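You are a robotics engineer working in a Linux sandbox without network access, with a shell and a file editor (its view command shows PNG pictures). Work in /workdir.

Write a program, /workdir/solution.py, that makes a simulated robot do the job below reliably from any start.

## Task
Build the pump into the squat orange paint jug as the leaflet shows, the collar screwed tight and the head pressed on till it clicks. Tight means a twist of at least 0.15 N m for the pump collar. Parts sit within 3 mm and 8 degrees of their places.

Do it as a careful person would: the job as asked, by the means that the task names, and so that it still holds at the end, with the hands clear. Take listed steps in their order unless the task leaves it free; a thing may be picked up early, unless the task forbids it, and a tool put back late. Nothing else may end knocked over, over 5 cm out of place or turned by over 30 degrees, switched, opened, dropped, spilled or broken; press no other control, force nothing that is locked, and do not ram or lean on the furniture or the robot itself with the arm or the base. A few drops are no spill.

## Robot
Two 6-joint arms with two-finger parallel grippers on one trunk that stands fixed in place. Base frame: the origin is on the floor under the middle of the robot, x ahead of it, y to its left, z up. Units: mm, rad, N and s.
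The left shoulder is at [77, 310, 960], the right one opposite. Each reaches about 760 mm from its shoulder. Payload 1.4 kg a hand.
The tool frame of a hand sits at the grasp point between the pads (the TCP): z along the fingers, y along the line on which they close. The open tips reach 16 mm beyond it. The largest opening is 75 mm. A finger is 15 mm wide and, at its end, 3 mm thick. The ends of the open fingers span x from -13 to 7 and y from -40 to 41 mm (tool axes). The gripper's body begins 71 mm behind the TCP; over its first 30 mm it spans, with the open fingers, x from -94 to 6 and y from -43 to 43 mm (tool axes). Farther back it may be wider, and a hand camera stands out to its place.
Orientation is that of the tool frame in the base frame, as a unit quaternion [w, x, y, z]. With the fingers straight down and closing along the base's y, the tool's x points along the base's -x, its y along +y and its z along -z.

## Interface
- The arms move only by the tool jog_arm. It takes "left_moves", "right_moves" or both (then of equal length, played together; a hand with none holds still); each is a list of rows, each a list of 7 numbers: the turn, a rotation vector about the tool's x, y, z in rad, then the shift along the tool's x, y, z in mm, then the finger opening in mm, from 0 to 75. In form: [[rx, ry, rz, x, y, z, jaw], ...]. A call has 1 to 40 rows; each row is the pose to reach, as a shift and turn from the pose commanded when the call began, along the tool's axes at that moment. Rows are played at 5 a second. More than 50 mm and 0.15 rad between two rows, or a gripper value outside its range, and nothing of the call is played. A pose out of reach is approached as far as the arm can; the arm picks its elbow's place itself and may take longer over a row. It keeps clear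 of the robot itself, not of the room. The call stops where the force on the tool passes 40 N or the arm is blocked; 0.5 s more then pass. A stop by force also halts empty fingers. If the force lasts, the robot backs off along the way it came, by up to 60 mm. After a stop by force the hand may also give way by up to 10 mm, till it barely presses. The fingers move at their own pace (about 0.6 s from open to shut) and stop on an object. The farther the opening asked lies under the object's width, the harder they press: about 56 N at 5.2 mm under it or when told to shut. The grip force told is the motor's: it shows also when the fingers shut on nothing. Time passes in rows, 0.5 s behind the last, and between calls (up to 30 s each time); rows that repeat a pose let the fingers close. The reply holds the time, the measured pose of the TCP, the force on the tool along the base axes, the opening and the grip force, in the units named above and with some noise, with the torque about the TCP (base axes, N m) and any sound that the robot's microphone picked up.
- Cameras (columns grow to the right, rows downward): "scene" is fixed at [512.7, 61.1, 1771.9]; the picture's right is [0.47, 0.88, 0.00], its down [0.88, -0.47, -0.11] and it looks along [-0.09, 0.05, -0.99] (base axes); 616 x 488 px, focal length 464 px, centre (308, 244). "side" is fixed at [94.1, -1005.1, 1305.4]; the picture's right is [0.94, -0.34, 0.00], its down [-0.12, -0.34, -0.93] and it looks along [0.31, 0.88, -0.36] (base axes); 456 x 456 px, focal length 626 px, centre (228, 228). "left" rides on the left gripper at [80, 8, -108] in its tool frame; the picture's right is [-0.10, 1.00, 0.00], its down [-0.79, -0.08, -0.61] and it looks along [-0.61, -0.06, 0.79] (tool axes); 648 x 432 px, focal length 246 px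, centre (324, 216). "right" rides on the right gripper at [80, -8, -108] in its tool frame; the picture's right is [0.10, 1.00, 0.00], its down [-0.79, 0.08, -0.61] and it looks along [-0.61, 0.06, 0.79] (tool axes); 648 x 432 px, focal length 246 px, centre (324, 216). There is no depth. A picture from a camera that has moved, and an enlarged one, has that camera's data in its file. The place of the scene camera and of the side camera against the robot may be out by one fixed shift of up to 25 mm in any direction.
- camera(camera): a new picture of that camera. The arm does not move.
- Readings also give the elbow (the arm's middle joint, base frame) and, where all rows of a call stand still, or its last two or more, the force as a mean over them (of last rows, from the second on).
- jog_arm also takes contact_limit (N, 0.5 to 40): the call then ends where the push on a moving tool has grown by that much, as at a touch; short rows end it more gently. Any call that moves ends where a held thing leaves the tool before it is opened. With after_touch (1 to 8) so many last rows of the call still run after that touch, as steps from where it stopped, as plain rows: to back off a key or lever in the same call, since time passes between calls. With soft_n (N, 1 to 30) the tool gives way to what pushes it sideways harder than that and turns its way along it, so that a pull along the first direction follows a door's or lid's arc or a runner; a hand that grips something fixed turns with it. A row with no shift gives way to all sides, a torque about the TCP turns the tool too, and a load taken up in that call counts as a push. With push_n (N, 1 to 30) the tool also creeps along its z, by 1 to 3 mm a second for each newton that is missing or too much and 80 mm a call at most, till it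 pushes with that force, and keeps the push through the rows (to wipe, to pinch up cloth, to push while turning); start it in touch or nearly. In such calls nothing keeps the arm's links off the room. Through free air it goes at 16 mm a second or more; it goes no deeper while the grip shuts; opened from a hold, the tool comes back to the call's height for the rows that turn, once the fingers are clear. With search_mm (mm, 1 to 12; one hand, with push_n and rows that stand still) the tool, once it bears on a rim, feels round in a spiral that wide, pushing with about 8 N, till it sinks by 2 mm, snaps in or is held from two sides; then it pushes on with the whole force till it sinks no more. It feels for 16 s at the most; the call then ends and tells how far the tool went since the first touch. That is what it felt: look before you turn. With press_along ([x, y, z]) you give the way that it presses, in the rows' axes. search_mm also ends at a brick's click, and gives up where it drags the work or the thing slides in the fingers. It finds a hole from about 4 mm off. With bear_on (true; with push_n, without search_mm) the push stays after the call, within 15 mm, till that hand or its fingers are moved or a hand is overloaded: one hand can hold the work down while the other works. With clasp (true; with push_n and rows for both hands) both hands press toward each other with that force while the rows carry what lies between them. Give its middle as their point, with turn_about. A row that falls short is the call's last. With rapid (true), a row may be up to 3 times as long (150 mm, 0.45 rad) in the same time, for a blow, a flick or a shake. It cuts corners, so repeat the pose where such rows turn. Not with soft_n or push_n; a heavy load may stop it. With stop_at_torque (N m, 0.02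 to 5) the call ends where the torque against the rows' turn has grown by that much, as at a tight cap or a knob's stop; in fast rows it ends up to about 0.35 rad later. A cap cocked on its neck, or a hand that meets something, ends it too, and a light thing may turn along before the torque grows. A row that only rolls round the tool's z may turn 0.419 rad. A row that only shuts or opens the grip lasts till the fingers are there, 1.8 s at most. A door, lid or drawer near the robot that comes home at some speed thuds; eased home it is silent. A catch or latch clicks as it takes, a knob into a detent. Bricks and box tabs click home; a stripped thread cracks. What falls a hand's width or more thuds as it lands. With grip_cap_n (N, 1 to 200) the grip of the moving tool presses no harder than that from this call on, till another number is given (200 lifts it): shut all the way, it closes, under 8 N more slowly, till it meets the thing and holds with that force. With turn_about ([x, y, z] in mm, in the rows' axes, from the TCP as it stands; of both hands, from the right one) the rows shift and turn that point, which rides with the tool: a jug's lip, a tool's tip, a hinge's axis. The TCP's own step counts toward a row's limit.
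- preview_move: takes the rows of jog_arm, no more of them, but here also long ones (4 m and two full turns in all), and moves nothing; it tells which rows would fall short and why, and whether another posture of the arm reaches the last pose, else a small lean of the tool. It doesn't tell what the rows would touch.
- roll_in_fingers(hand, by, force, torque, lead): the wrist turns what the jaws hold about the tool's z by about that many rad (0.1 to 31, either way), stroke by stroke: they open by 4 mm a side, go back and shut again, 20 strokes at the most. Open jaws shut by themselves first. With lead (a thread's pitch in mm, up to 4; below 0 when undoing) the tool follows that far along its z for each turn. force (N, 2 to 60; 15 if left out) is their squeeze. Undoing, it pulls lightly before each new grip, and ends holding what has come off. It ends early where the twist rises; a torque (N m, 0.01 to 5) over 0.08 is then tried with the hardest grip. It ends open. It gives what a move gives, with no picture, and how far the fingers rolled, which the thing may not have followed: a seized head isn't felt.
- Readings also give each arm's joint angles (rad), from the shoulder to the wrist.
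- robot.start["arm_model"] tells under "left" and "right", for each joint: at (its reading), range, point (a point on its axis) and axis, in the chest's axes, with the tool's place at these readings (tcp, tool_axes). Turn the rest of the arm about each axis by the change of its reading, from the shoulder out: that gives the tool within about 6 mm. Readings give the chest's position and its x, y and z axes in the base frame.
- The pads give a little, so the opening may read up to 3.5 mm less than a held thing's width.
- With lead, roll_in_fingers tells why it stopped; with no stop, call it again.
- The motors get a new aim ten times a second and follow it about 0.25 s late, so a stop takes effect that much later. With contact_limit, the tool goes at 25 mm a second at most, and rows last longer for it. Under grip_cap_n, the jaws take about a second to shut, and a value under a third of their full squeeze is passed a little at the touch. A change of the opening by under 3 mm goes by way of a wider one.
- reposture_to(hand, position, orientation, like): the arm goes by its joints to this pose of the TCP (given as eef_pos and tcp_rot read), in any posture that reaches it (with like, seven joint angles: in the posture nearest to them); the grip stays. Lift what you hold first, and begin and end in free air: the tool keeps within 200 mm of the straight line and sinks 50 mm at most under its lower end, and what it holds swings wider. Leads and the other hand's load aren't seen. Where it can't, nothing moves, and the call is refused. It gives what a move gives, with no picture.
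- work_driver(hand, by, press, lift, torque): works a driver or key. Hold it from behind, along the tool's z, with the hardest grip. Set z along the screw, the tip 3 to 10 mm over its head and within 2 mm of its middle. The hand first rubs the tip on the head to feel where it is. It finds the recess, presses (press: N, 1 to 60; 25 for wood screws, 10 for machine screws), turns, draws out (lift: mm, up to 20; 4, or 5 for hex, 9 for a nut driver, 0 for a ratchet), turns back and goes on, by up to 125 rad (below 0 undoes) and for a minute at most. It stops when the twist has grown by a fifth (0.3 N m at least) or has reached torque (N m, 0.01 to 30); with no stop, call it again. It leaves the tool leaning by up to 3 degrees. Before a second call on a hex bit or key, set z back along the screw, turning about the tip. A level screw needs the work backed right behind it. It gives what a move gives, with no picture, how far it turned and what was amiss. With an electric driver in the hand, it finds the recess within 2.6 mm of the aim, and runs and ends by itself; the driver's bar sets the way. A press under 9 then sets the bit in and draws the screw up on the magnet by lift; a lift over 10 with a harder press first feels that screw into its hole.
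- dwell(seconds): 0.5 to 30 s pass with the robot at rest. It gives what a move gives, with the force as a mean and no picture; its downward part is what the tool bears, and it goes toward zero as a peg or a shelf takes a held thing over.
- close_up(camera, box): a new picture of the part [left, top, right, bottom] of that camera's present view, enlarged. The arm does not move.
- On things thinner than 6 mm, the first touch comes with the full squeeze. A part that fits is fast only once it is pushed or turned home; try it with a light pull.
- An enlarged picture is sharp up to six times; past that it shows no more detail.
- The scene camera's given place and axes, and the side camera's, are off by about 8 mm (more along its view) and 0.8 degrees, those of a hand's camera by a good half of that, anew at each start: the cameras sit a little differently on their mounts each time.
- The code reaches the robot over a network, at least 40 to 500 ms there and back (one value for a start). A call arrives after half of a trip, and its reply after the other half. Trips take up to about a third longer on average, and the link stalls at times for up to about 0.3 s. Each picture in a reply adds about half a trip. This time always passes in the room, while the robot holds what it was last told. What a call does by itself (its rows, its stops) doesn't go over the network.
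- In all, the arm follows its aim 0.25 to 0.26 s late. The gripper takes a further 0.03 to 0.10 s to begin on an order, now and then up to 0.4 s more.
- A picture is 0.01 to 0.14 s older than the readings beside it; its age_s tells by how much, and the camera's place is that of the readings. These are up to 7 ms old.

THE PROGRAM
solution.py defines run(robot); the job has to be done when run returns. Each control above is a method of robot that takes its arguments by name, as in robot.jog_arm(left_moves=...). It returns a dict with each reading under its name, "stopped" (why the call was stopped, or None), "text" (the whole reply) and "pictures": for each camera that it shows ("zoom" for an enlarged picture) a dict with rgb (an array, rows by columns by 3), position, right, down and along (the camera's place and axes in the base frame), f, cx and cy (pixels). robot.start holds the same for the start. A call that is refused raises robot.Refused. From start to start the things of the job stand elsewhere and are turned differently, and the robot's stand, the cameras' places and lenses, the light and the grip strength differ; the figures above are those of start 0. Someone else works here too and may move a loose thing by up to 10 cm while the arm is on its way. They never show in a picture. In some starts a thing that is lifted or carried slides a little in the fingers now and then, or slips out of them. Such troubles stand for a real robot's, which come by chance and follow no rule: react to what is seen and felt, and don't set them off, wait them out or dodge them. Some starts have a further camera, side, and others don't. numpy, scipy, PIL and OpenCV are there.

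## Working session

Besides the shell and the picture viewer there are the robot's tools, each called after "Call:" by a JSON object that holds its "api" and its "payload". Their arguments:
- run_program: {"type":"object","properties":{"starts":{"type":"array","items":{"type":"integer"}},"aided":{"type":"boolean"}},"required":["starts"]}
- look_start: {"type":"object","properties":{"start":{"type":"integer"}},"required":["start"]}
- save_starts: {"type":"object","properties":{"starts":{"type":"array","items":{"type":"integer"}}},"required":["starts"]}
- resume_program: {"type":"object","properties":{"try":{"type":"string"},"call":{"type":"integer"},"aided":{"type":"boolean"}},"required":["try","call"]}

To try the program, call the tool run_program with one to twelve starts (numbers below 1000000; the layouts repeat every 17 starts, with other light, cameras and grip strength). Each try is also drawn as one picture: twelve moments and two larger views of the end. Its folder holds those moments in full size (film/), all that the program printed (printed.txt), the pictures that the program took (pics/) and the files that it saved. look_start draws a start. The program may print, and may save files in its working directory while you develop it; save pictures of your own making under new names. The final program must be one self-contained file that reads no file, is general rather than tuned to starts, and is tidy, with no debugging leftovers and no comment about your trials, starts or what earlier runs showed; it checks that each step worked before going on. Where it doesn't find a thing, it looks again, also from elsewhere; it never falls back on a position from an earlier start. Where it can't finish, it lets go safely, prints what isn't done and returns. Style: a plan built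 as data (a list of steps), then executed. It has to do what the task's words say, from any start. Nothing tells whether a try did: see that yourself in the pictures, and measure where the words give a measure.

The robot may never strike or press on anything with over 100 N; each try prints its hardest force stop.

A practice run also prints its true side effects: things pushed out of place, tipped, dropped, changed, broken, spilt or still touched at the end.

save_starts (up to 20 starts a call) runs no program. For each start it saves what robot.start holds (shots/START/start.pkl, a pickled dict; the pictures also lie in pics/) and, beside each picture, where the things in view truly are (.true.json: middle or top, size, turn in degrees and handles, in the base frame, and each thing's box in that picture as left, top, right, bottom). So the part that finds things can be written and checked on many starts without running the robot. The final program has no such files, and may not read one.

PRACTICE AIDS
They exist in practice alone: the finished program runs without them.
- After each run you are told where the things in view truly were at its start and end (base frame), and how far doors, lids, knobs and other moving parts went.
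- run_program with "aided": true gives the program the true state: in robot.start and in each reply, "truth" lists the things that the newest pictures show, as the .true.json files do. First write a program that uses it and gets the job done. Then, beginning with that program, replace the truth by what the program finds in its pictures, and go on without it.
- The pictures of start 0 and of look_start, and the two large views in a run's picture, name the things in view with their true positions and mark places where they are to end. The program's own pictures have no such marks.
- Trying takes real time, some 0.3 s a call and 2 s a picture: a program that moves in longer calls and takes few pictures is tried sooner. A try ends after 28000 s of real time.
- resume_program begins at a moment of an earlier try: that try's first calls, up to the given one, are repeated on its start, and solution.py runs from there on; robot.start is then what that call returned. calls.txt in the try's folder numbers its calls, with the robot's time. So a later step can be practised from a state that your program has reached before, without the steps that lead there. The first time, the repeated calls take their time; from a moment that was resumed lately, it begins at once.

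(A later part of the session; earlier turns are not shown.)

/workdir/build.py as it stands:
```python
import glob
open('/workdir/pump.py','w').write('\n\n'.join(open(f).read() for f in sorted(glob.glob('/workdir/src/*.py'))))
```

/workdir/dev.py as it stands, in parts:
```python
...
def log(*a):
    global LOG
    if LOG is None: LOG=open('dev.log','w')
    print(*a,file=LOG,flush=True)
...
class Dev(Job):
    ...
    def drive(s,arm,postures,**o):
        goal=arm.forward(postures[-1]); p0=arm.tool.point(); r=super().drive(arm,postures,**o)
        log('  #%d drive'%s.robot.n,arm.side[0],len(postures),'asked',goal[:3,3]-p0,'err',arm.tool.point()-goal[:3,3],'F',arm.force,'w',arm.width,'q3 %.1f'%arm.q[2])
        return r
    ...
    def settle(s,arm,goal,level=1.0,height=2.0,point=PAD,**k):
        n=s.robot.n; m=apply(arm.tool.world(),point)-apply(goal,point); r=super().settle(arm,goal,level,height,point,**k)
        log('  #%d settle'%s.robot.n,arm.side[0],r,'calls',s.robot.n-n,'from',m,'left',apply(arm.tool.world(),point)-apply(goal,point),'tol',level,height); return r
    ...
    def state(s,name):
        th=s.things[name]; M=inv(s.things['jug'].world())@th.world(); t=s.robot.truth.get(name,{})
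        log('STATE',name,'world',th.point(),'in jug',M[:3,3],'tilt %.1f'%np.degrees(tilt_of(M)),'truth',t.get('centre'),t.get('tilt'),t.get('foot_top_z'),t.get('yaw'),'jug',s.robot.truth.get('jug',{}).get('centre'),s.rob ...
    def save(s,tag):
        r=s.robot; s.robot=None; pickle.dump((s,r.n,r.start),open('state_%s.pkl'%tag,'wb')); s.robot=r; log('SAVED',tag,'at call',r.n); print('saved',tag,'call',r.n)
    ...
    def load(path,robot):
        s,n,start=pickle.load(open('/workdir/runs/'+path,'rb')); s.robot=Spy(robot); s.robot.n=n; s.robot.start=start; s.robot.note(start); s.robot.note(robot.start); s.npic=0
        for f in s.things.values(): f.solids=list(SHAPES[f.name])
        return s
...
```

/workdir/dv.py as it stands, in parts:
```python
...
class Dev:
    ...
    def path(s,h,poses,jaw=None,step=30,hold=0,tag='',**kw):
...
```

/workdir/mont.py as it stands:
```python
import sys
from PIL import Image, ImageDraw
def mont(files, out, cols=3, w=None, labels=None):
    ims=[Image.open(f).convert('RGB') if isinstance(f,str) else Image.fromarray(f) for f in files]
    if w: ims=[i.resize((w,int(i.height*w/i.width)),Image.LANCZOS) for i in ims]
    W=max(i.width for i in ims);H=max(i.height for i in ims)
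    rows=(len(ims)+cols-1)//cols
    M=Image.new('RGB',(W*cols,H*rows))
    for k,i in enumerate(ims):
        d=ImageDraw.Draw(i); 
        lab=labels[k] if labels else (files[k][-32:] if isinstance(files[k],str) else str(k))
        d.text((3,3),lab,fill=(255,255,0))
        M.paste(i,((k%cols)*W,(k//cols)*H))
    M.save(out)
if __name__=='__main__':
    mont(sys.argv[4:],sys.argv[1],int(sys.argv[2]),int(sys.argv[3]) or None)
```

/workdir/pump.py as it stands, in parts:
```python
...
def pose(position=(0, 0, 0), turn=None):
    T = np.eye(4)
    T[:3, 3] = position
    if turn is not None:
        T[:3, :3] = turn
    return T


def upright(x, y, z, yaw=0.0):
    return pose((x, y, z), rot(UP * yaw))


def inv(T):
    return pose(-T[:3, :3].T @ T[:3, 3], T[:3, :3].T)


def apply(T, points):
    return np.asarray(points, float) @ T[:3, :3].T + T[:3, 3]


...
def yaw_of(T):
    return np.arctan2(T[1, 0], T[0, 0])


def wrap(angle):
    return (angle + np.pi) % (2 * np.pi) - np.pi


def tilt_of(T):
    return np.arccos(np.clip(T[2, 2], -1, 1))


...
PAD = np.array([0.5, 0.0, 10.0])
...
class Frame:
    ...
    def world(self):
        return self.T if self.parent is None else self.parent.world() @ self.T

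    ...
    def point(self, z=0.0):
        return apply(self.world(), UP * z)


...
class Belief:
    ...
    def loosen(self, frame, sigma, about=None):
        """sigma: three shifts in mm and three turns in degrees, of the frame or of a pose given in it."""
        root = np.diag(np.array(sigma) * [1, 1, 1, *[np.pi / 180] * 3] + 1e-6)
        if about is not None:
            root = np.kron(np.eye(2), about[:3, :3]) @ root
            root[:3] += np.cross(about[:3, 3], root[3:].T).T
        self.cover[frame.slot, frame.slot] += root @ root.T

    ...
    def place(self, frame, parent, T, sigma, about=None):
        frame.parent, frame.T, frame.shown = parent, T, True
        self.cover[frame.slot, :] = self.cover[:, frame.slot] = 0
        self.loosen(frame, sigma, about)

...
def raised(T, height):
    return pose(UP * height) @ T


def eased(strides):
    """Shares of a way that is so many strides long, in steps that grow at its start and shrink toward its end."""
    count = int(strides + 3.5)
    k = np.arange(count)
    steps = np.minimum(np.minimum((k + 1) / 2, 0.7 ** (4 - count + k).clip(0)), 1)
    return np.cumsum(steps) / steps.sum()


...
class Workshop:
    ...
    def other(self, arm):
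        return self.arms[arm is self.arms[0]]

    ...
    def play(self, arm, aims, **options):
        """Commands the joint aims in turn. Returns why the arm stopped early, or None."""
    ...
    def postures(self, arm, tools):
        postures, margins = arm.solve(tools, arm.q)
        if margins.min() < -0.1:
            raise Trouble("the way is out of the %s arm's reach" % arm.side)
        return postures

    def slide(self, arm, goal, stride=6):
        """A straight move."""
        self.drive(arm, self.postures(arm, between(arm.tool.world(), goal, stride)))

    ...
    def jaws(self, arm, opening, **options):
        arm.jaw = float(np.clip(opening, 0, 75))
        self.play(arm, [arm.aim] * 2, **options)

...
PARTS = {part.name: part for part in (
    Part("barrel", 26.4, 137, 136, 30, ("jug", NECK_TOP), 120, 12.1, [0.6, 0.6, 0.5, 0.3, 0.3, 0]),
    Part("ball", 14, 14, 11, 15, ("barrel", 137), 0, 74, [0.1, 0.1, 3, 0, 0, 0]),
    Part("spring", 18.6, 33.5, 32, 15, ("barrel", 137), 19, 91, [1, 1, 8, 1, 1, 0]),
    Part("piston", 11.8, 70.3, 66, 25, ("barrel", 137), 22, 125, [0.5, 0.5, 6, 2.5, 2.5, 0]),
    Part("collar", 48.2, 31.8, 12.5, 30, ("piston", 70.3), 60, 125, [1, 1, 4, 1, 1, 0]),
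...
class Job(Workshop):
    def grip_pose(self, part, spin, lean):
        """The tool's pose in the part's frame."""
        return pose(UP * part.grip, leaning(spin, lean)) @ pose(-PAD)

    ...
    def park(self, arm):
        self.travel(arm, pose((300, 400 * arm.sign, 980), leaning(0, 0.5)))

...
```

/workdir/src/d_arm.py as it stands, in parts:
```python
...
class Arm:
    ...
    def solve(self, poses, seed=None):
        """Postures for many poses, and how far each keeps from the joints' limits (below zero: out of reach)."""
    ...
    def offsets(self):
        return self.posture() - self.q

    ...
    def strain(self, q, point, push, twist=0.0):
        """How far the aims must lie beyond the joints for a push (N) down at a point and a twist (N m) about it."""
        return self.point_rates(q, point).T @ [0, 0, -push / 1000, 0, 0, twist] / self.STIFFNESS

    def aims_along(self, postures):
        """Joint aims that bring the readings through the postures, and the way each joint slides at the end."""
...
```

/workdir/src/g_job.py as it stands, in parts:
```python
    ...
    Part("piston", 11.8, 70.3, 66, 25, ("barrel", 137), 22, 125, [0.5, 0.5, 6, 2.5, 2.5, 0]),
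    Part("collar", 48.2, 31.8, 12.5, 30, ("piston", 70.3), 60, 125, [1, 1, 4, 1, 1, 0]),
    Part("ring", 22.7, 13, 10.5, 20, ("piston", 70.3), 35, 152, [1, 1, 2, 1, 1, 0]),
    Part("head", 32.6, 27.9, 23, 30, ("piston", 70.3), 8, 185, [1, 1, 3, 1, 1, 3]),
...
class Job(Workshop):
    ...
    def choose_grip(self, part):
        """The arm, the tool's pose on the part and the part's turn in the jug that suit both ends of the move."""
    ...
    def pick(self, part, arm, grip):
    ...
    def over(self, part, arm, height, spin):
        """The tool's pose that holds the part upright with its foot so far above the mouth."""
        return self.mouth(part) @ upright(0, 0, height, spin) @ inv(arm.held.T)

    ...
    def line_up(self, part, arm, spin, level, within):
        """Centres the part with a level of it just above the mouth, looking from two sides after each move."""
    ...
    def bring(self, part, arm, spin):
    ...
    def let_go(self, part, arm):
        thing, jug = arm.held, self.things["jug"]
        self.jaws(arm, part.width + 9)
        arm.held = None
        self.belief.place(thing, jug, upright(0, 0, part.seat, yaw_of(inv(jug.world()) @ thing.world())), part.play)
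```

```bash
cd /workdir && cut -c1-230 runs/021_start2/dev.log
```

```text
-90 [ 56. 111.  62.  96. 223.  90.] 0.28
-85 [ 55. 102.  80.  81. 218.  80.] 0.47
-80 [ 54.  95.  93.  69. 213.  70.] 0.59
-75 [ 53.  91. 103.  59. 208.  60.] 0.69
-70 [ 52.  87. 110.  51. 202.  51.] 0.77
-65 [ 50.  84. 116.  45. 196.  43.] 0.83
-60 [ 49.  81. 121.  39. 189.  35.] 0.88
-55 [ 48.  79. 125.  35. 182.  27.] 0.91
-50 [ 46.  78. 128.  32. 175.  19.] 0.94
-45 [ 45.  77. 129.  30. 168.  12.] 0.96
-40 [ 43.  77. 130.  29. 161.   4.] 0.97
-35 [ 41.  77. 130.  29. 153.  -3.] 0.97
-30 [ 40.  77. 129.  30. 146. -10.] 0.96
-25 [ 38.  78. 128.  32. 139. -18.] 0.94
-20 [ 37.  80. 125.  35. 132. -26.] 0.91
-15 [ 35.  81. 121.  40. 125. -34.] 0.88
-10 [ 34.  84. 116.  45. 119. -42.] 0.83
-5 [ 32.  87. 110.  51. 112. -50.] 0.77
0 [ 31.  91. 102.  59. 107. -59.] 0.69
5 [ 30.  96.  93.  69. 101. -69.] 0.59
10 [ 29. 102.  80.  81.  96. -78.] 0.46
15 [ 29. 111.  61.  96.  92. -89.] 0.28
  #166 drive r 19 asked [ 6.2 -3.7  2.3] err [0.3 1.5 2.8] F [-6.1 -0.7 -1.2] w 47.1 q3 0.6
p000 #167 left f1473 1.5s dtool [-1.3 -1.6  0.6] jug:109/0.88 piston:47/0.92 collar:274/0.69 rightF:32/0.14
p001 #168 right f698 1.6s dtool [-0.2  1.9  0.8] jug:174/0.45 piston:37/0.56 collar:357/0.53 board:193/0.96 rightF:116/0.98
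turned in jug [  0.8   1.3 138.7] spin 14.1 tilt 0.2 lead [ -3.  24. -31.  20.  -7.  -9.] F [-6.1 -0.7 -1.2] T [-0.1 -0.2 -0.3] | truth [878.0, 911.0] -45.0 1 jug [601.0, -59.0] -59.0 0
  #172 settle r True calls 4 from [ 1.5  0.  -0.3] left [ 0.6 -0.1 -0.9] tol 0.6 2.5
settled in jug [  0.5   0.5 138.1] spin 14.7 tilt 0.6 lead [ -2. -21.  11.  -3.  -4.  -4.] F [ 3.3  1.  -0.1] T [-0.1  0.   0. ] | truth [876.0, 910.0] -44.0 1 jug [601.0, -59.0] -59.0 0
  #173 drive r 6 asked [ -0.6  -0.  -10.2] err [1.2 0.7 6.1] F [1.8 1.1 1.7] w 47.1 q3 0.6
p002 #174 right f684 1.8s dtool [-1.5  1.   2.1] jug:144/0.69 piston:44/0.88 collar:343/0.55 board:197/0.99 rightF:123/0.98
128 in jug [ -1.3   0.7 136.1] spin 14.9 tilt 1.1 lead [ -3. -15.  24. -17. -10.  -5.] F [1.8 1.1 1.7] T [-0.5  0.3 -0.3] | truth [873.0, 906.0] -44.0 1 jug [601.0, -59.0] -59.0 0
  #175 drive r 8 asked [  0.4  -1.7 -14.2] err [ 0.2  2.2 12.7] F [-5.8 -0.7  2.5] w 47.1 q3 0.6
p003 #176 right f680 1.8s dtool [-0.1  0.7  1. ] jug:147/0.80 piston:43/0.99 collar:343/0.57 board:184/0.99 rightF:122/0.98
122 in jug [ -2.5   2.  135.9] spin 15.2 tilt 1.1 lead [ -5.  22.  19. -21.  -4.  -9.] F [-5.8 -0.7  2.5] T [-0.9  0.4 -0.7] | truth [873.0, 906.0] -44.0 0 jug [601.0, -59.0] -59.0 0
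p004 #178 right f684 1.3s dtool [-0.4  1.1 -0.3] jug:137/0.83 piston:39/0.99 collar:342/0.58 board:193/0.99 rightF:121/0.98
push3 in jug [ -2.    1.4 135.6] spin 15.3 tilt 0.2 lead [-5. 18. 38. 14. 28. -5.] F [2.8 0.8 4.4] T [-0.9  0.6 -0.5] | truth [873.0, 906.0] -43.0 1 jug [601.0, -59.0] -59.0 0
p005 #180 right f689 1.5s dtool [ 1.3  0.4 -0.5] jug:101/0.95 piston:53/0.97 collar:347/0.55 rightF:131/0.97
turn None in jug [ -0.2   0.6 129.3] spin -19.4 tilt 0.5 lead [-1. -5. 17. 31. 16. 17.] F [1.  2.1 3. ] T [-0.7 -1.7  0. ] | truth [867.0, 899.0] -78.0 0 jug [601.0, -59.0] -58.0 0
p006 #182 right f689 1.3s dtool [ 1.3 -1.6  0.3] jug:98/0.98 piston:57/0.99 collar:346/0.49 rightF:134/0.96
turn None in jug [  0.4   0.5 128.8] spin -54.4 tilt 0.4 lead [ 0. 24. -0. 63. 14. 13.] F [-1.9 -0.5  1.2] T [-2.   0.3  0.6] | truth [867.0, 899.0] -113.0 0 jug [601.0, -59.0] -58.0 0
  #183 jog_arm None ['right hand out of reach, approached as far as the arm can: row 7 (row 7: the arm would meet the other arm; short by 1.0 mm and 0.087 rad)']
p007 #184 right f684 1.7s dtool [ 0.6 -0.8 -0.1] jug:99/0.97 piston:55/1.00 collar:344/0.55 rightF:133/0.97
turn out of reach in jug [  0.8   0.6 128.5] spin -67.1 tilt 0.6 lead [0. 0. 0. 0. 0. 0.] F [-4.1 -4.1  0.5] T [-1.2 -0.8  1.2] | truth [867.0, 899.0] -126.0 0 jug [601.0, -59.0] -58.0 0
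p008 #185 left f1473 1.3s dtool [ 0.5 -0.8 -0.4] jug:47/0.94 collar:170/0.61 rightF:67/0.99
SAVED turn at call 185
```

```bash
cd /workdir && python3 mont.py v/a.jpg 2 600 runs/021_start2/p000.jpg runs/021_start2/p003.jpg runs/021_start2/p006.jpg runs/021_start2/p008.jpg
```

```text
(no output)
```

View /workdir/v/a.jpg

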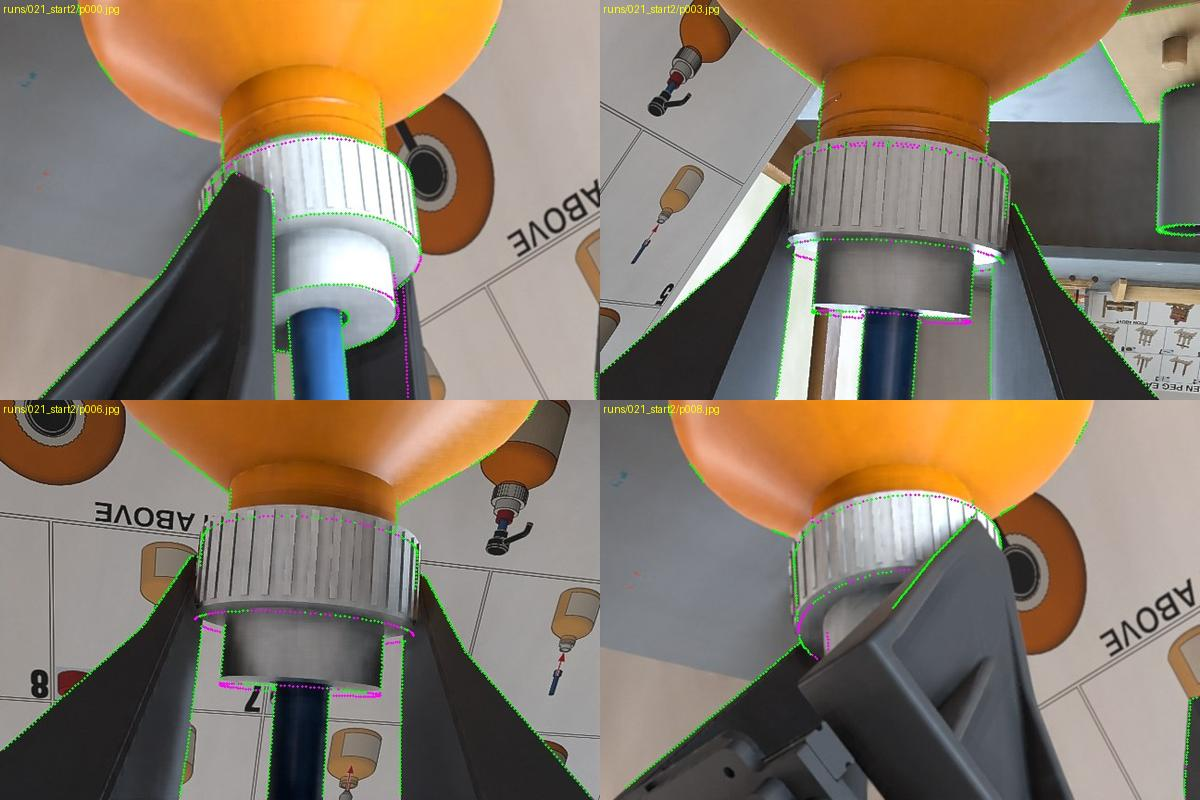

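```bash
cd /workdir && cat > solution.py <<'E'
import sys; sys.path.insert(0,'/workdir')
from dev import *
def run(robot):
    J=Dev.load('021_start2/state_turn.pkl',robot); L,R=J.arms; jug=J.things['jug']; arm=R; o=L
    name='collar'; P=PARTS[name]; th=J.things[name]
    grip=J.grip_pose(P,0,np.radians(45))
    def at(spin): return pose(th.point(),jug.world()[:3,:3])@upright(0,0,0,spin)@grip
    def spin_now(): return wrap(np.arctan2(*arm.tool.world()[1::-1,2])-yaw_of(jug.world()))
    def show(tag):
        M=inv(jug.world())@th.world(); t=J.robot.truth
        log(tag,'in jug',M[:3,3],'spin %.1f tilt %.1f'%(np.degrees(spin_now()),np.degrees(tilt_of(M))),'hand',apply(inv(th.world()),apply(arm.tool.world(),PAD)),'lead',((arm.aim-arm.q)*1e3).round(),'F',arm.force,'T',arm.torque*10,'| truth',t['collar']['foot_top_z'],t['collar']['yaw'],t['collar']['tilt'],'jug',t['jug']['centre'][:2],t['jug']['yaw'],t['jug']['tilt'])
    def bear(tools,pushes,**k):
        qs=J.postures(arm,tools)-arm.offsets(); aims,way=arm.aims_along(qs); qs=np.r_[qs[:1],qs]; pushes=np.r_[pushes[:1],pushes]
        aims=aims+[arm.strain(q,PAD,f) for q,f in zip(qs,pushes)]
        return J.play(arm,np.r_[aims,aims[-1:]],**k)
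    def look():
        J.belief.loosen(th,[.2,.2,1,.5,.5,0]); J.belief.loosen(jug,[1,1,0,0,0,2]); J.look(arm,jug.point(140),45)
    J.park(L)
    J.jaws(arm,62); arm.held=None; J.belief.place(th,jug,upright(0,0,127),[.5,.5,2,1,1,0]); look(); show('open')
    spins=np.radians(np.arange(-180,180,2)); q,m=arm.solve([at(s) for s in spins]); ok=spins[(m>0.05)&(q[:,2]>0.85)]; hi,lo=ok.max(),ok.min(); log('range',np.degrees([hi,lo]))
    for k in range(6):
        s0=spin_now(); J.drive(arm,J.postures(arm,[at(s) for s in s0+(hi-s0)*eased(abs(hi-s0)/0.08)]))
        look(); J.settle(arm,at(hi),1.2,2); show('back')
        J.jaws(arm,0,grip_cap_n=40); show('shut')
        T=arm.tool.world(); c=pose(th.point())
        bear([T]*3,np.linspace(1,3,3))
        sh=eased((hi-lo)/0.06); st=bear([c@upright(0,0,0,s)@inv(c)@T for s in (lo-hi)*sh],0*sh+3)
        look(); show('turned %s'%st)
        T=arm.tool.world(); bear([T]*3,np.linspace(2,0,3))
        J.jaws(arm,62); look(); show('open')
        J.hi,J.lo=hi,lo; J.save('s%d'%k)
        if abs(J.robot.truth['jug']['yaw']+58)>8: break
E
```

```text
(no output)
```

Call:
{"api": "resume_program", "payload": {"try": "021_start2", "call": 185, "aided": true}}

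```text
start 2: the program ran to its end; ended at 595 s after 70 calls; force stops 0; side effects: none; picture: runs/022_start2/film.png
truly, at the start (base frame, mm): squat paint jug middle [601.0, -59.0, 807.0], turned -59.0 degrees; pump barrel middle [483.0, 197.0, 820.0], turned -71.0 degrees; valve ball middle [456.0, 108.0, 761.0], turned -161.0 degrees; pump spring middle [508.0, 126.0, 769.0], turned -161.0 degrees; pump piston middle [431.0, 179.0, 787.0], turned -161.0 degrees; dose ring middle [445.0, -314.0, 746.0], turned 158.0 degrees; pump collar middle [460.0, -72.0, 756.0], turned -90.0 degrees; pump head middle [505.0, -241.0, 776.0], turned -6.0 degrees; drying board middle [471.0, 156.0, 787.0], turned -71.0 degrees; peg block middle [505.0, -234.0, 758.0], turned -96.0 degrees
truly, at the end (base frame, mm): squat paint jug middle [601.0, -56.0, 807.0], turned -132.0 degrees; pump piston middle [601.0, -57.0, 900.0], turned 147.0 degrees; dose ring middle [445.0, -314.0, 746.0], turned 158.0 degrees; pump collar middle [601.0, -56.0, 877.0], turned 54.0 degrees; pump head middle [505.0, -241.0, 776.0], turned -6.0 degrees; pump leaflet middle [794.0, -50.0, 873.0], turned -90.0 degrees; peg block middle [505.0, -234.0, 758.0], turned -96.0 degrees; drying board middle [469.0, 156.0, 787.0], turned -71.0 degrees
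saved s0 call 203
saved s1 call 213
saved s2 call 223
saved s3 call 234
saved s4 call 245
saved s5 call 255
```

```bash
cd /workdir && cut -c1-250 runs/022_start2/dev.log | grep -v '^p0'
```

```text
  #186 drive l 25 asked [-204.8  345.6  -13.9] err [1.  0.6 2. ] F [-0.4 -0.4 -0.2] w 75.2 q3 2.1
open in jug [ -0.1  -0.3 127.1] spin 51.1 tilt 0.2 hand [ 0.6 -8.5  8.2] lead [ -1.   0.  -2. -43.  -7.  -5.] F [-2.8 -1.1  1.3] T [ 0.3 -1.   0. ] | truth [867.0, 899.0] -126.0 0 jug [601.0, -59.0] -58.0 0
range [128.  38.]
  #189 drive r 20 asked [10.9 -2.1  4. ] err [-12.7  -9.8 -17.5] F [-6.6 -1.9 -0.1] w 62.3 q3 0.9
  #191 drive r 7 asked [13.3 10.4 17.5] err [0.8 2.8 0.6] F [-1.5 -0.3 -1. ] w 62.3 q3 0.9
  #196 settle r True calls 6 from [-13.6 -10.8 -17.9] left [0.1 1.3 1.9] tol 1.2 2
back in jug [ -0.1  -0.4 127.2] spin 128.1 tilt 0.5 hand [-1.   0.8 14.4] lead [ -1. -11.  -9. -43. -12. -11.] F [1.7 0.2 1.3] T [ 0.2  0.2 -0.1] | truth [867.0, 899.0] -125.0 0 jug [601.0, -59.0] -58.0 0
shut in jug [ -0.1  -0.4 127.2] spin 127.7 tilt 0.5 hand [ 0.5  0.7 12.5] lead [ -0. -10. -17. -35. -18. -12.] F [4.3 0.1 2.3] T [-1.3  1.7 -0.3] | truth [867.0, 899.0] -125.0 0 jug [601.0, -59.0] -58.0 0
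turned None in jug [ -0.1  -0.4 126.2] spin 38.6 tilt 0.2 hand [ 0.2  0.2 12. ] lead [  0.  11.  12. -20. -10.  -5.] F [-2.  -1.6  3.9] T [ 0.3 -1.1  0.1] | truth [866.0, 898.0] 146.0 0 jug [601.0, -59.0] -58.0 0
open in jug [ -0.2  -0.4 126.2] spin 39.2 tilt 0.2 hand [-0.   0.5 12.2] lead [ -2. -23.  10. -64.  -9. -16.] F [-1.5 -1.2 -0.4] T [ 0.3  0.  -0.5] | truth [866.0, 898.0] 146.0 0 jug [601.0, -59.0] -58.0 0
SAVED s0 at call 203
  #204 drive r 22 asked [ 3.5 -8.8  0.3] err [-2.3  2.7 -5.5] F [-4.7 -0.4 -0.3] w 61.9 q3 0.9
  #206 settle r True calls 1 from [-3.3  3.9 -4.7] left [ 0.4 -0.8  1.4] tol 1.2 2
back in jug [ -0.2  -0.5 126.1] spin 128.1 tilt 0.3 hand [ 1.   0.  13.9] lead [ -3. -14. -21. -42. -12.  -5.] F [-2.6 -0.6 -1. ] T [ 0.4  0.2 -0.2] | truth [866.0, 898.0] 146.0 0 jug [601.0, -59.0] -58.0 0
shut in jug [ -0.2  -0.5 126.1] spin 128.3 tilt 0.3 hand [ 0.9 -0.4 13.6] lead [ -4. -16. -18. -47. -13.   2.] F [-3.1 -0.3 -0.1] T [-0.2 -0.3  0.3] | truth [866.0, 898.0] 146.0 0 jug [601.0, -59.0] -58.0 0
turned None in jug [ -0.3  -0.5 125.2] spin 39.9 tilt 0.2 hand [-0.4 -0.3 13. ] lead [ -0.   6.   4. -19.  -3. -10.] F [-3.8 -2.5  1.6] T [ 0.7 -2.1  0.8] | truth [865.0, 897.0] 56.0 0 jug [601.0, -59.0] -58.0 0
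open in jug [ -0.3  -0.5 125.1] spin 40.8 tilt 0.2 hand [-0.4  0.2 11.3] lead [ -2. -25.  -6. -48.  -8. -19.] F [2.9 1.5 0.4] T [ 0.   0.2 -0.6] | truth [865.0, 897.0] 56.0 0 jug [601.0, -59.0] -58.0 0
SAVED s1 at call 213
  #214 drive r 22 asked [ 3.8 -8.9  1.2] err [ 0.8  1.4 -1.6] F [-3.9 -1.5 -0.6] w 61.9 q3 0.9
  #216 settle r True calls 1 from [-0.5  2.  -0.9] left [ 0.7  0.4 -0.8] tol 1.2 2
back in jug [ -0.3  -0.5 125.2] spin 127.8 tilt 0.6 hand [ 0.   0.9 11.6] lead [ -6. -22.  -8. -46. -28.  -6.] F [-1.7 -0.6 -0.5] T [-0.2 -0.1 -0.3] | truth [865.0, 897.0] 56.0 0 jug [601.0, -59.0] -58.0 0
shut in jug [ -0.3  -0.5 125.2] spin 128.5 tilt 0.6 hand [-0.6  0.8 10.6] lead [ -4. -26.  -7. -47. -18.  -1.] F [-4.4 -0.8  0. ] T [ 0.2 -1.6 -0.1] | truth [865.0, 897.0] 56.0 0 jug [601.0, -59.0] -58.0 0
turned None in jug [ -0.4  -0.5 124.1] spin 40.0 tilt 0.3 hand [ 1.   0.9 10. ] lead [ -1.   5.   1. -12.  -6.  -4.] F [-2.4 -2.4  1.8] T [-0.6 -0.7  0.9] | truth [864.0, 896.0] -34.0 0 jug [601.0, -59.0] -58.0 0
open in jug [ -0.4  -0.6 124.2] spin 41.3 tilt 0.3 hand [ 1.1 -0.2  7.8] lead [ -3. -30.   3. -61.  -5. -12.] F [1.1 0.3 0.6] T [-0.5  0.3 -0.1] | truth [864.0, 896.0] -35.0 0 jug [601.0, -59.0] -58.0 0
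SAVED s2 at call 223
  #224 drive r 22 asked [ 3.4 -7.4  4.7] err [-1.3 -0.4 -0.7] F [-4.9 -0.5 -0.1] w 62.4 q3 1.0
  #227 settle r True calls 2 from [-3.   1.2  0.5] left [-0.5  0.5 -1.1] tol 1.2 2
back in jug [ -0.3  -0.5 124.2] spin 126.9 tilt 0.5 hand [-0.7 -0.1 11.4] lead [ -5. -18. -15. -36. -17.  -8.] F [ 1.1 -0.2  0.5] T [ 0.3 -0.1 -0.1] | truth [864.0, 896.0] -35.0 0 jug [601.0, -59.0] -58.0 0
shut in jug [ -0.3  -0.5 124.2] spin 126.8 tilt 0.5 hand [ 0.1 -0.2 11.1] lead [ -4. -18. -15. -36. -18.  -6.] F [0.7 0.7 0.2] T [-0.2  0.4  0.3] | truth [864.0, 896.0] -35.0 0 jug [601.0, -59.0] -58.0 0
turned None in jug [ -0.4  -0.5 123.1] spin 38.7 tilt 0.3 hand [-0.1 -0.1 10.6] lead [ -0.  16. -16.  -8.   4. -14.] F [-4.5 -2.8  2.3] T [ 1.5 -2.1  0.8] | truth [863.0, 895.0] -125.0 0 jug [601.0, -59.0] -58.0 0
open in jug [ -0.4  -0.5 123.1] spin 39.7 tilt 0.2 hand [ 0.1 -0.8  8.6] lead [ -2. -30.   2. -60.  -3. -18.] F [1.6 1.2 1. ] T [ 0.3  0.4 -0.2] | truth [863.0, 895.0] -125.0 0 jug [601.0, -59.0] -58.0 0
SAVED s3 at call 234
  #235 drive r 22 asked [ 4.  -8.3  3.9] err [ 0.2 -0.  -0. ] F [-4.7 -0.6 -0.4] w 62.6 q3 1.0
  #238 settle r True calls 2 from [-0.9  1.9  1.5] left [0.9 0.6 0.7] tol 1.2 2
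back in jug [ -0.4  -0.5 123.2] spin 126.7 tilt 0.5 hand [-0.1  1.2 13.2] lead [ -5. -14. -15. -43. -28.  -6.] F [0.  0.6 0.3] T [-0.2  0.  -0.4] | truth [863.0, 895.0] -125.0 0 jug [601.0, -59.0] -58.0 0
shut in jug [ -0.4  -0.5 123.2] spin 127.2 tilt 0.5 hand [-0.7  0.9 13.3] lead [ -5. -14. -15. -44. -22.  -1.] F [0.8 0.  2.1] T [-0.6 -1.2  0.4] | truth [863.0, 895.0] -126.0 0 jug [601.0, -59.0] -58.0 0
turned None in jug [ -0.4  -0.5 122.2] spin 38.4 tilt 0.3 hand [ 0.9  0.7 13. ] lead [  0.  10.   0. -23.   6. -15.] F [-5.2 -3.1  1.8] T [ 2.7 -2.5  0.9] | truth [862.0, 894.0] 144.0 0 jug [601.0, -59.0] -58.0 0
open in jug [ -0.4  -0.5 122.2] spin 39.0 tilt 0.3 hand [ 0.8  0.7 13. ] lead [ -2. -29.   6. -62.  -2. -22.] F [-0.1  0.8  0.1] T [ 0.   0.2 -0.2] | truth [862.0, 894.0] 144.0 0 jug [601.0, -59.0] -58.0 0
SAVED s4 at call 245
  #246 drive r 22 asked [ 2.2 -8.4 -0.6] err [-0.3  0.7 -1.6] F [-4.5 -1.  -0.3] w 62.2 q3 1.0
  #248 settle r True calls 1 from [-0.8  1.2 -0.3] left [-0.3  0.2  1.7] tol 1.2 2
back in jug [ -0.3  -0.5 122.2] spin 127.8 tilt 0.5 hand [-0.3 -0.  14.2] lead [ -6. -15. -17. -45. -25. -11.] F [-1.   0.6 -0.9] T [-0.3  0.5 -0.4] | truth [862.0, 894.0] 144.0 0 jug [601.0, -59.0] -58.0 0
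shut in jug [ -0.3  -0.5 122.2] spin 128.0 tilt 0.5 hand [-0.2  0.1 13.9] lead [ -5. -14. -21. -39. -20.  -4.] F [-3.4 -0.3 -0.9] T [-0.7 -1.6 -0.8] | truth [862.0, 894.0] 143.0 0 jug [601.0, -59.0] -58.0 0
turned None in jug [ -0.5  -0.3 122. ] spin 39.1 tilt 0.4 hand [ 0.3  0.3 13.7] lead [ -3.  10.  -0. -18.   5.  -4.] F [-5.  -3.9  2.3] T [ 1.4 -1.6  2.5] | truth [861.0, 893.0] 54.0 0 jug [601.0, -57.0] -132.0 0
open in jug [ -0.5  -0.3 122. ] spin 39.2 tilt 0.4 hand [ 0.2  0.3 14.1] lead [ -3. -29.   5. -61.  -2. -15.] F [-0.6 -1.2  0.8] T [ 0.  -0.2  0.3] | truth [861.0, 893.0] 54.0 0 jug [601.0, -56.0] -132.0 0
SAVED s5 at call 255
```

```bash
cd /workdir
python3 - <<'E'
p='/workdir/src/g_job.py'; s=open(p).read()
s=s.replace('("piston", 70.3), 60, 125, [1, 1, 4, 1, 1, 0]','("piston", 70.3), 68, 122, [0.5, 0.5, 2, 1, 1, 0]').replace('("piston", 70.3), 35, 152,','("piston", 70.3), 39, 153.8,')
open(p,'w').write(s)
E
python3 build.py
cat > solution.py <<'E'
import sys; sys.path.insert(0,'/workdir')
from dev import *
def run(robot):
    J=Dev.load('022_start2/state_s5.pkl',robot); L,R=J.arms; jug=J.things['jug']
    jug.T=jug.T@upright(0,0,0,np.radians(-74)); J.belief.loosen(jug,[1,1,0,0,0,3])
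    J.belief.loosen(J.things['piston'],[.5,.5,.5,1,1,0]); J.belief.loosen(J.things['collar'],[.3,.3,0,0,0,0])
    J.slide(R,pose(-R.tool.world()[:3,2]*60)@R.tool.world()); J.look(R)
    name='ring'
    P=PARTS[name]; arm,grip,spin=J.choose_grip(P); th=J.things[name]; o=J.other(arm)
    log('=====',name,arm.side,'lean',np.degrees(np.arccos(-grip[2,2])),'spin',np.degrees(spin))
    J.pick(P,arm,grip); J.state(name)
    J.bring(P,arm,spin); J.state(name)
    J.line_up(P,arm,spin,0,0.6)
    J.state(name)
    for d in (15,P.depth):
        J.slide(arm,J.over(P,arm,-d,spin),4); J.belief.loosen(th,[.7,.7,.7,1,1,0]); J.look(o,jug.point(175),40); J.look(arm,jug.point(175),40); J.state(name); J.state('piston')
    J.let_go(P,arm); J.slide(arm,raised(arm.tool.world(),50)); J.look(o,jug.point(175),45); J.look(arm,jug.point(175),45); J.state(name)
    J.save(name)
    name='head'
    P=PARTS[name]; arm,grip,spin=J.choose_grip(P); th=J.things[name]; o=J.other(arm)
    log('=====',name,arm.side,'lean',np.degrees(np.arccos(-grip[2,2])),'spin',np.degrees(spin),'grip yaw',np.degrees(np.arctan2(grip[1,2],grip[0,2])))
    J.pick(P,arm,grip); J.state(name)
    J.bring(P,arm,spin); J.state(name)
    J.line_up(P,arm,spin,0,0.6)
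    J.state(name); J.spin=spin
    J.save(name)
E
```

```text
(no output)
```

Call:
{"api": "resume_program", "payload": {"try": "022_start2", "call": 255, "aided": true}}

```text
start 2: the program ran to its end; ended at 796 s after 94 calls; force stops 0; side effects: pump head is still touched; picture: runs/023_start2/film.png
truly, at the start (base frame, mm): squat paint jug middle [601.0, -59.0, 807.0], turned -59.0 degrees; pump barrel middle [483.0, 197.0, 820.0], turned -71.0 degrees; valve ball middle [456.0, 108.0, 761.0], turned -161.0 degrees; pump spring middle [508.0, 126.0, 769.0], turned -161.0 degrees; pump piston middle [431.0, 179.0, 787.0], turned -161.0 degrees; dose ring middle [445.0, -314.0, 746.0], turned 158.0 degrees; pump collar middle [460.0, -72.0, 756.0], turned -90.0 degrees; pump head middle [505.0, -241.0, 776.0], turned -6.0 degrees; drying board middle [471.0, 156.0, 787.0], turned -71.0 degrees; peg block middle [505.0, -234.0, 758.0], turned -96.0 degrees
truly, at the end (base frame, mm): squat paint jug middle [599.0, -54.0, 807.0], turned -130.0 degrees; pump piston middle [599.0, -55.0, 900.0], turned 148.0 degrees; dose ring middle [600.0, -54.0, 900.0], turned -171.0 degrees; pump collar middle [599.0, -54.0, 877.0], turned 55.0 degrees; pump head middle [575.0, -45.0, 956.0], turned -111.0 degrees; pump leaflet middle [794.0, -50.0, 873.0], turned -90.0 degrees; drying board middle [469.0, 156.0, 787.0], turned -71.0 degrees; peg block middle [507.0, -234.0, 758.0], turned -97.0 degrees
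saved ring call 312
saved head call 349
```

```bash
cd /workdir && cut -c1-170 runs/023_start2/dev.log
```

```text
  #256 drive r 13 asked [-38.8  17.3  42.4] err [ 1.5 -1.6 -1.8] F [ 2.8  2.6 -0.1] w 62.3 q3 0.9
p000 #257 right f245 1.4s dtool [ 1.1 -1.3 -0.7] jug:83/1.00 piston:36/0.99 collar:121/0.95 head:40/0.97 block:12/0.97 rightF:69/0.98
===== ring right lean 45.0 spin -40.00000000000001
  #258 drive r 27 asked [-120.7 -272.9 -119.5] err [-0.1  2.3  1.5] F [ 2.  -0.6 -0.8] w 52.2 q3 2.5
p001 #259 right f245 1.5s dtool [ 3.9  1.7 -0.1] jug:108/0.94 piston:22/1.01 collar:62/0.96 ring:75/0.95 head:103/0.92 block:125/0.96 rightF:69/0.98
  #260 drive r 8 asked [ -4.5  -5.6 -30.1] err [-2.8 -1.3 -2.2] F [-0.7  0.5  0.9] w 36.5 q3 2.5
  #261 settle r True calls 2 from [ 4.6  5.8 30.1] left [-0.8  0.9 -1.1] tol 2 2.5
p002 #262 right f698 1.5s dtool [ 1.4 -1.7  0.4] ring:212/0.94 head:150/0.76 block:199/0.94 rightF:129/0.99
  #263 drive r 5 asked [ -0.6   0.6 -10.9] err [-1.   0.2 -0.4] F [ 0.8 -0.1  1.7] w 36.5 q3 2.5
  #263 settle r True calls 1 from [ 0.6 -0.6 10.9] left [-1.   0.2 -0.4] tol 1.5 2.5
p003 #264 right f891 1.5s dtool [ 0.8 -0.1  0.4] ring:270/0.95 head:15/0.82 block:135/0.87 rightF:163/0.97
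  #267 settle r True calls 3 from [-0.2  0.1  4.9] left [ 0.7 -0.3  0.4] tol 1.0 1.0
  #269 drive r 10 asked [-0.  0. 40.] err [-0.1  0.4 -0.1] F [-0.3 -0.6 -1.7] w 22.0 q3 2.5
p004 #270 right f784 1.6s dtool [-0.3  0.9 -1.6] ring:190/0.96 head:128/0.81 block:229/0.94 rightF:146/0.97
STATE ring world [ 443.3 -316.3  777.4] in jug [298.3  49.   38.1] tilt 0.5 truth [444.0, -313.0, 786.0] 0 [779.0, 792.0] 158.0 jug [599.0, -54.0, 807.0] -130.0
  #271 drive r 29 asked [156.4 255.1 179.6] err [0.  0.3 2.3] F [-1.8 -1.1  0.8] w 22.0 q3 1.0
  #272 drive l 24 asked [ 201.3 -342.8    8.2] err [-3.4 -0.1 -0.5] F [-3.   0.9 -0.6] w 75.2 q3 1.1
p005 #273 left f245 1.1s dtool [-0.1  1.   0.8] jug:80/0.96 piston:28/0.91 collar:76/0.95 ring:17/0.99 head:50/0.91 block:57/0.91 leftF:64/0.99
p006 #274 right f245 1.2s dtool [-4.3  5.6  2.1] jug:6/0.99 piston:44/0.97 collar:135/0.98 ring:56/0.96 board:89/1.00 rightF:63/0.97
p007 #275 left f1283 1.2s dtool [-0.   0.3  0. ] piston:113/0.95 collar:25/0.95 ring:95/0.97
STATE ring world [593.8 -57.9 964.4] in jug [  3.6  -2.2 224.5] tilt 0.4 truth [595.0, -56.0, 971.0] 1 [964.0, 977.0] -171.0 jug [599.0, -54.0, 807.0] -130.0
  #276 drive r 7 asked [  4.7   1.2 -24.6] err [ 0.7 -0.1  1.2] F [ 0.2 -0.6  1.3] w 22.0 q3 1.1
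  #277 settle r True calls 2 from [-4.6 -1.3 24.6] left [-0.1  0.   1.1] tol 0.36 2.5
p008 #278 left f1473 1.6s dtool [-0.  -0.1 -0.2] piston:129/0.95 collar:102/0.90 ring:105/0.96
p009 #279 right f1071 1.5s dtool [0.1 0.  0.1] piston:157/0.93 ring:256/0.93 rightF:117/0.95
  #287 settle r True calls 8 from [-0.7  1.   0.9] left [ 0.4 -0.2  0.1] tol 0.36 2.5
p010 #288 left f1473 1.6s dtool [-0.1  0.1 -0.3] piston:128/0.95 collar:110/0.89 ring:103/0.96
p011 #289 right f1068 1.3s dtool [ 0.5 -0.5 -0.1] piston:159/0.94 ring:254/0.92 rightF:121/0.95
  #297 settle r False calls 8 from [ 1.  -0.5  0. ] left [-0.5 -0.4 -1.8] tol 0.36 2.5
p012 #298 left f1473 1.5s dtool [-0.  -0.2  0.1] piston:99/0.99 collar:81/0.89 ring:105/0.98
p013 #299 right f1071 1.5s dtool [ 0.2 -0.2 -0.2] piston:115/0.94 ring:255/0.92 rightF:130/0.95
  #300 settle r True calls 1 from [-0.7 -0.1 -2.3] left [-0.3  0.  -0.5] tol 0.36 2.5
p014 #301 left f1473 1.4s dtool [ 0.1 -0.1 -0.1] piston:116/0.96 collar:81/0.89 ring:105/0.97
p015 #302 right f1075 0.4s dtool [ 0.4 -0.4 -0.1] piston:133/0.92 ring:255/0.93 rightF:126/0.94
STATE ring world [598.2 -57.1 938.7] in jug [  0.2   0.6 198.9] tilt 1.2 truth [600.0, -55.0, 945.0] 1 [938.0, 952.0] -171.0 jug [599.0, -54.0, 807.0] -130.0
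  #303 drive r 8 asked [  0.    0.2 -18.6] err [0.1 0.9 1.6] F [3.7 0.3 1.2] w 22.0 q3 1.1
p016 #304 left f1473 1.4s dtool [-0.5  0.4 -0.2] piston:58/0.92 collar:320/0.89 ring:105/0.97
p017 #305 right f803 1.5s dtool [0.2 0.1 0.3] piston:112/0.90 collar:263/0.92 ring:189/0.95 rightF:110/0.97
STATE ring world [598.3 -55.3 922.2] in jug [ -1.2  -0.3 182.4] tilt 0.2 truth [599.0, -53.0, 928.0] 1 [922.0, 935.0] -171.0 jug [599.0, -54.0, 807.0] -130.0
STATE piston world [598.2 -56.1 865.1] in jug [ -0.5   0.1 125.3] tilt 0.3 truth [600.0, -54.0, 900.0] 1 [865.0, 935.0] 148.0 jug [599.0, -54.0, 807.0] -130.0
  #306 drive r 9 asked [ -0.1  -1.1 -25.8] err [ 0.5 -0.1 -1. ] F [0.  0.9 1.7] w 22.0 q3 1.2
p018 #307 left f1473 1.5s dtool [-0.1  0.1 -0.2] piston:30/0.11 collar:274/0.90 ring:100/0.93
p019 #308 right f780 1.3s dtool [0.1 0.4 0. ] piston:100/0.92 collar:251/0.94 ring:135/0.94 rightF:175/0.96
STATE ring world [599.  -55.8 896.2] in jug [ -1.3   0.5 156.4] tilt 0.0 truth [600.0, -54.0, 903.0] 1 [896.0, 909.0] -171.0 jug [599.0, -54.0, 807.0] -130.0
STATE piston world [598.2 -56.1 865.1] in jug [ -0.5   0.1 125.3] tilt 0.3 truth [600.0, -54.0, 900.0] 1 [865.0, 935.0] 148.0 jug [599.0, -54.0, 807.0] -130.0
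  #310 drive r 11 asked [-0. -0. 50.] err [ 0.9  1.  -0.4] F [-0.1  0.1 -1.9] w 32.3 q3 1.1
p020 #311 left f1473 1.6s dtool [0.1 0.4 0.2] piston:112/0.91 collar:276/0.91 ring:175/0.94
p021 #312 right f720 1.6s dtool [-0.4 -0.5 -0.2] piston:111/0.93 collar:233/0.95 ring:128/0.89 rightF:56/0.96
STATE ring world [598.6 -56.1 893.5] in jug [ -0.8   0.4 153.6] tilt 0.4 truth [600.0, -54.0, 900.0] 0 [893.0, 906.0] -171.0 jug [599.0, -54.0, 807.0] -130.0
SAVED ring at call 312
===== head right lean 54.99999999999999 spin 19.99999999999999 grip yaw 100.0
  #313 drive r 28 asked [ -83.8 -164.  -123.3] err [-0.2  0.4 -2.1] F [-1.1  0.9  0. ] w 63.2 q3 1.2
p022 #314 right f245 1.5s dtool [ 2.  -0.3 -1.2] jug:99/0.94 collar:12/0.91 head:153/0.94 board:141/0.96 block:90/0.97 rightF:69/0.98
  #315 drive r 7 asked [ -2.1  -0.1 -25.4] err [-0.8 -0.3  0.6] F [-0.1  0.5  1.8] w 46.8 q3 1.2
  #315 settle r True calls 1 from [ 1.9 -0.  25.3] left [-0.7 -0.3  0.6] tol 2 2.5
p023 #316 right f683 1.6s dtool [-0.3 -0.1 -0. ] jug:121/0.69 collar:7/0.89 head:401/0.72 board:234/0.95 block:117/0.93 rightF:117/0.90
  #317 drive r 5 asked [  1.1   0.4 -14.9] err [-0.7  0.3  0.9] F [-1.2  0.   1.3] w 46.8 q3 1.2
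  #317 settle r True calls 1 from [-1.1 -0.4 14.9] left [-0.8  0.3  0.9] tol 1.5 2.5
p024 #318 right f879 1.7s dtool [ 0.4 -1.  -0. ] jug:98/0.72 head:499/0.77 board:112/0.96 block:70/0.90 rightF:149/0.83
  #322 settle r True calls 4 from [-0.4 -0.6  5.8] left [ 0.6  0.2 -0.3] tol 1.0 1.0
  #324 drive r 10 asked [-0.  0. 40.] err [ 0.5 -0.5 -2.3] F [ 0.2 -0.6 -2.1] w 31.1 q3 1.2
p025 #325 right f768 1.7s dtool [0.  0.6 0. ] jug:163/0.89 collar:58/0.99 head:386/0.79 board:128/0.90 rightF:134/0.96
STATE head world [ 506.4 -216.7  799.8] in jug [181.3  34.2  59.6] tilt 0.3 truth [505.0, -241.0, 813.0] 1 [799.0, 828.0] -6.0 jug [599.0, -54.0, 807.0] -130.0
  #326 drive l 24 asked [-201.4  339.9  -13. ] err [0.4 2.8 0.7] F [1.8 0.4 1.5] w 75.2 q3 2.1
  #328 drive r 42 asked [ 83.1 169.6 157.1] err [-0.6  0.2  1.3] F [4.4 2.1 0.2] w 31.1 q3 1.1
  #329 drive l 22 asked [ 204.4 -286.2   30.2] err [ 0.2 -1.1  0.7] F [-3.5  1.2 -1.7] w 75.2 q3 1.0
p026 #330 left f245 1.4s dtool [ 1.4  1.4 -0.1] jug:72/0.96 piston:22/0.89 collar:55/0.83 ring:22/0.90 head:39/0.96 block:52/0.94 leftF:64/0.91 rightF:10/1.00
p027 #331 right f245 1.4s dtool [-1.8  3.3  1.4] piston:41/0.96 collar:95/0.94 ring:47/0.98 head:120/0.91 rightF:65/0.98
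p028 #332 left f1473 1.5s dtool [-0.3 -0.1 -0.4] piston:96/0.94 ring:34/0.94 head:242/0.91 rightF:60/0.98
STATE head world [595.7 -59.1 955.2] in jug [  3.3   0.5 215.1] tilt 1.6 truth [573.0, -48.0, 969.0] 2 [954.0, 984.0] -110.0 jug [599.0, -54.0, 807.0] -130.0
  #333 drive r 6 asked [  1.8   2.3 -15.2] err [-0.  -0.1  3.1] F [3.4 1.7 0.3] w 31.1 q3 1.1
  #340 settle r False calls 8 from [-2.2 -2.8 15.1] left [-1.   0.  -2.5] tol 0.36 2.5
p029 #341 left f1473 2.7s dtool [-0.2 -0.5 -0.2] piston:70/0.97 collar:136/0.96 ring:113/0.94 head:230/0.92 rightF:60/0.99
p030 #342 right f1033 1.6s dtool [ 0.5 -0.9 -0.2] piston:146/0.93 ring:11/0.98 head:501/0.75 rightF:76/0.92
  #347 settle r True calls 5 from [-0.6  0.3 -2.3] left [0.2 0.2 1.8] tol 0.36 2.5
p031 #348 left f1473 1.5s dtool [ 0.  0. -0.] piston:97/0.94 collar:135/0.95 ring:113/0.95 head:232/0.91 rightF:51/0.99
p032 #349 right f1026 1.4s dtool [ 0.4 -1.  -0.3] piston:151/0.93 ring:14/0.93 head:384/0.71 rightF:55/0.90
STATE head world [598.1 -56.3 941.8] in jug [ -0.4   0.5 201.8] tilt 0.5 truth [575.0, -45.0, 956.0] 1 [941.0, 970.0] -111.0 jug [599.0, -54.0, 807.0] -130.0
SAVED head at call 349
```

```bash
cd /workdir && python3 mont.py v/a.jpg 2 600 runs/023_start2/p024.jpg runs/023_start2/p028.jpg runs/023_start2/p031.jpg runs/023_start2/p032.jpg
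```

```text
(no output)
```

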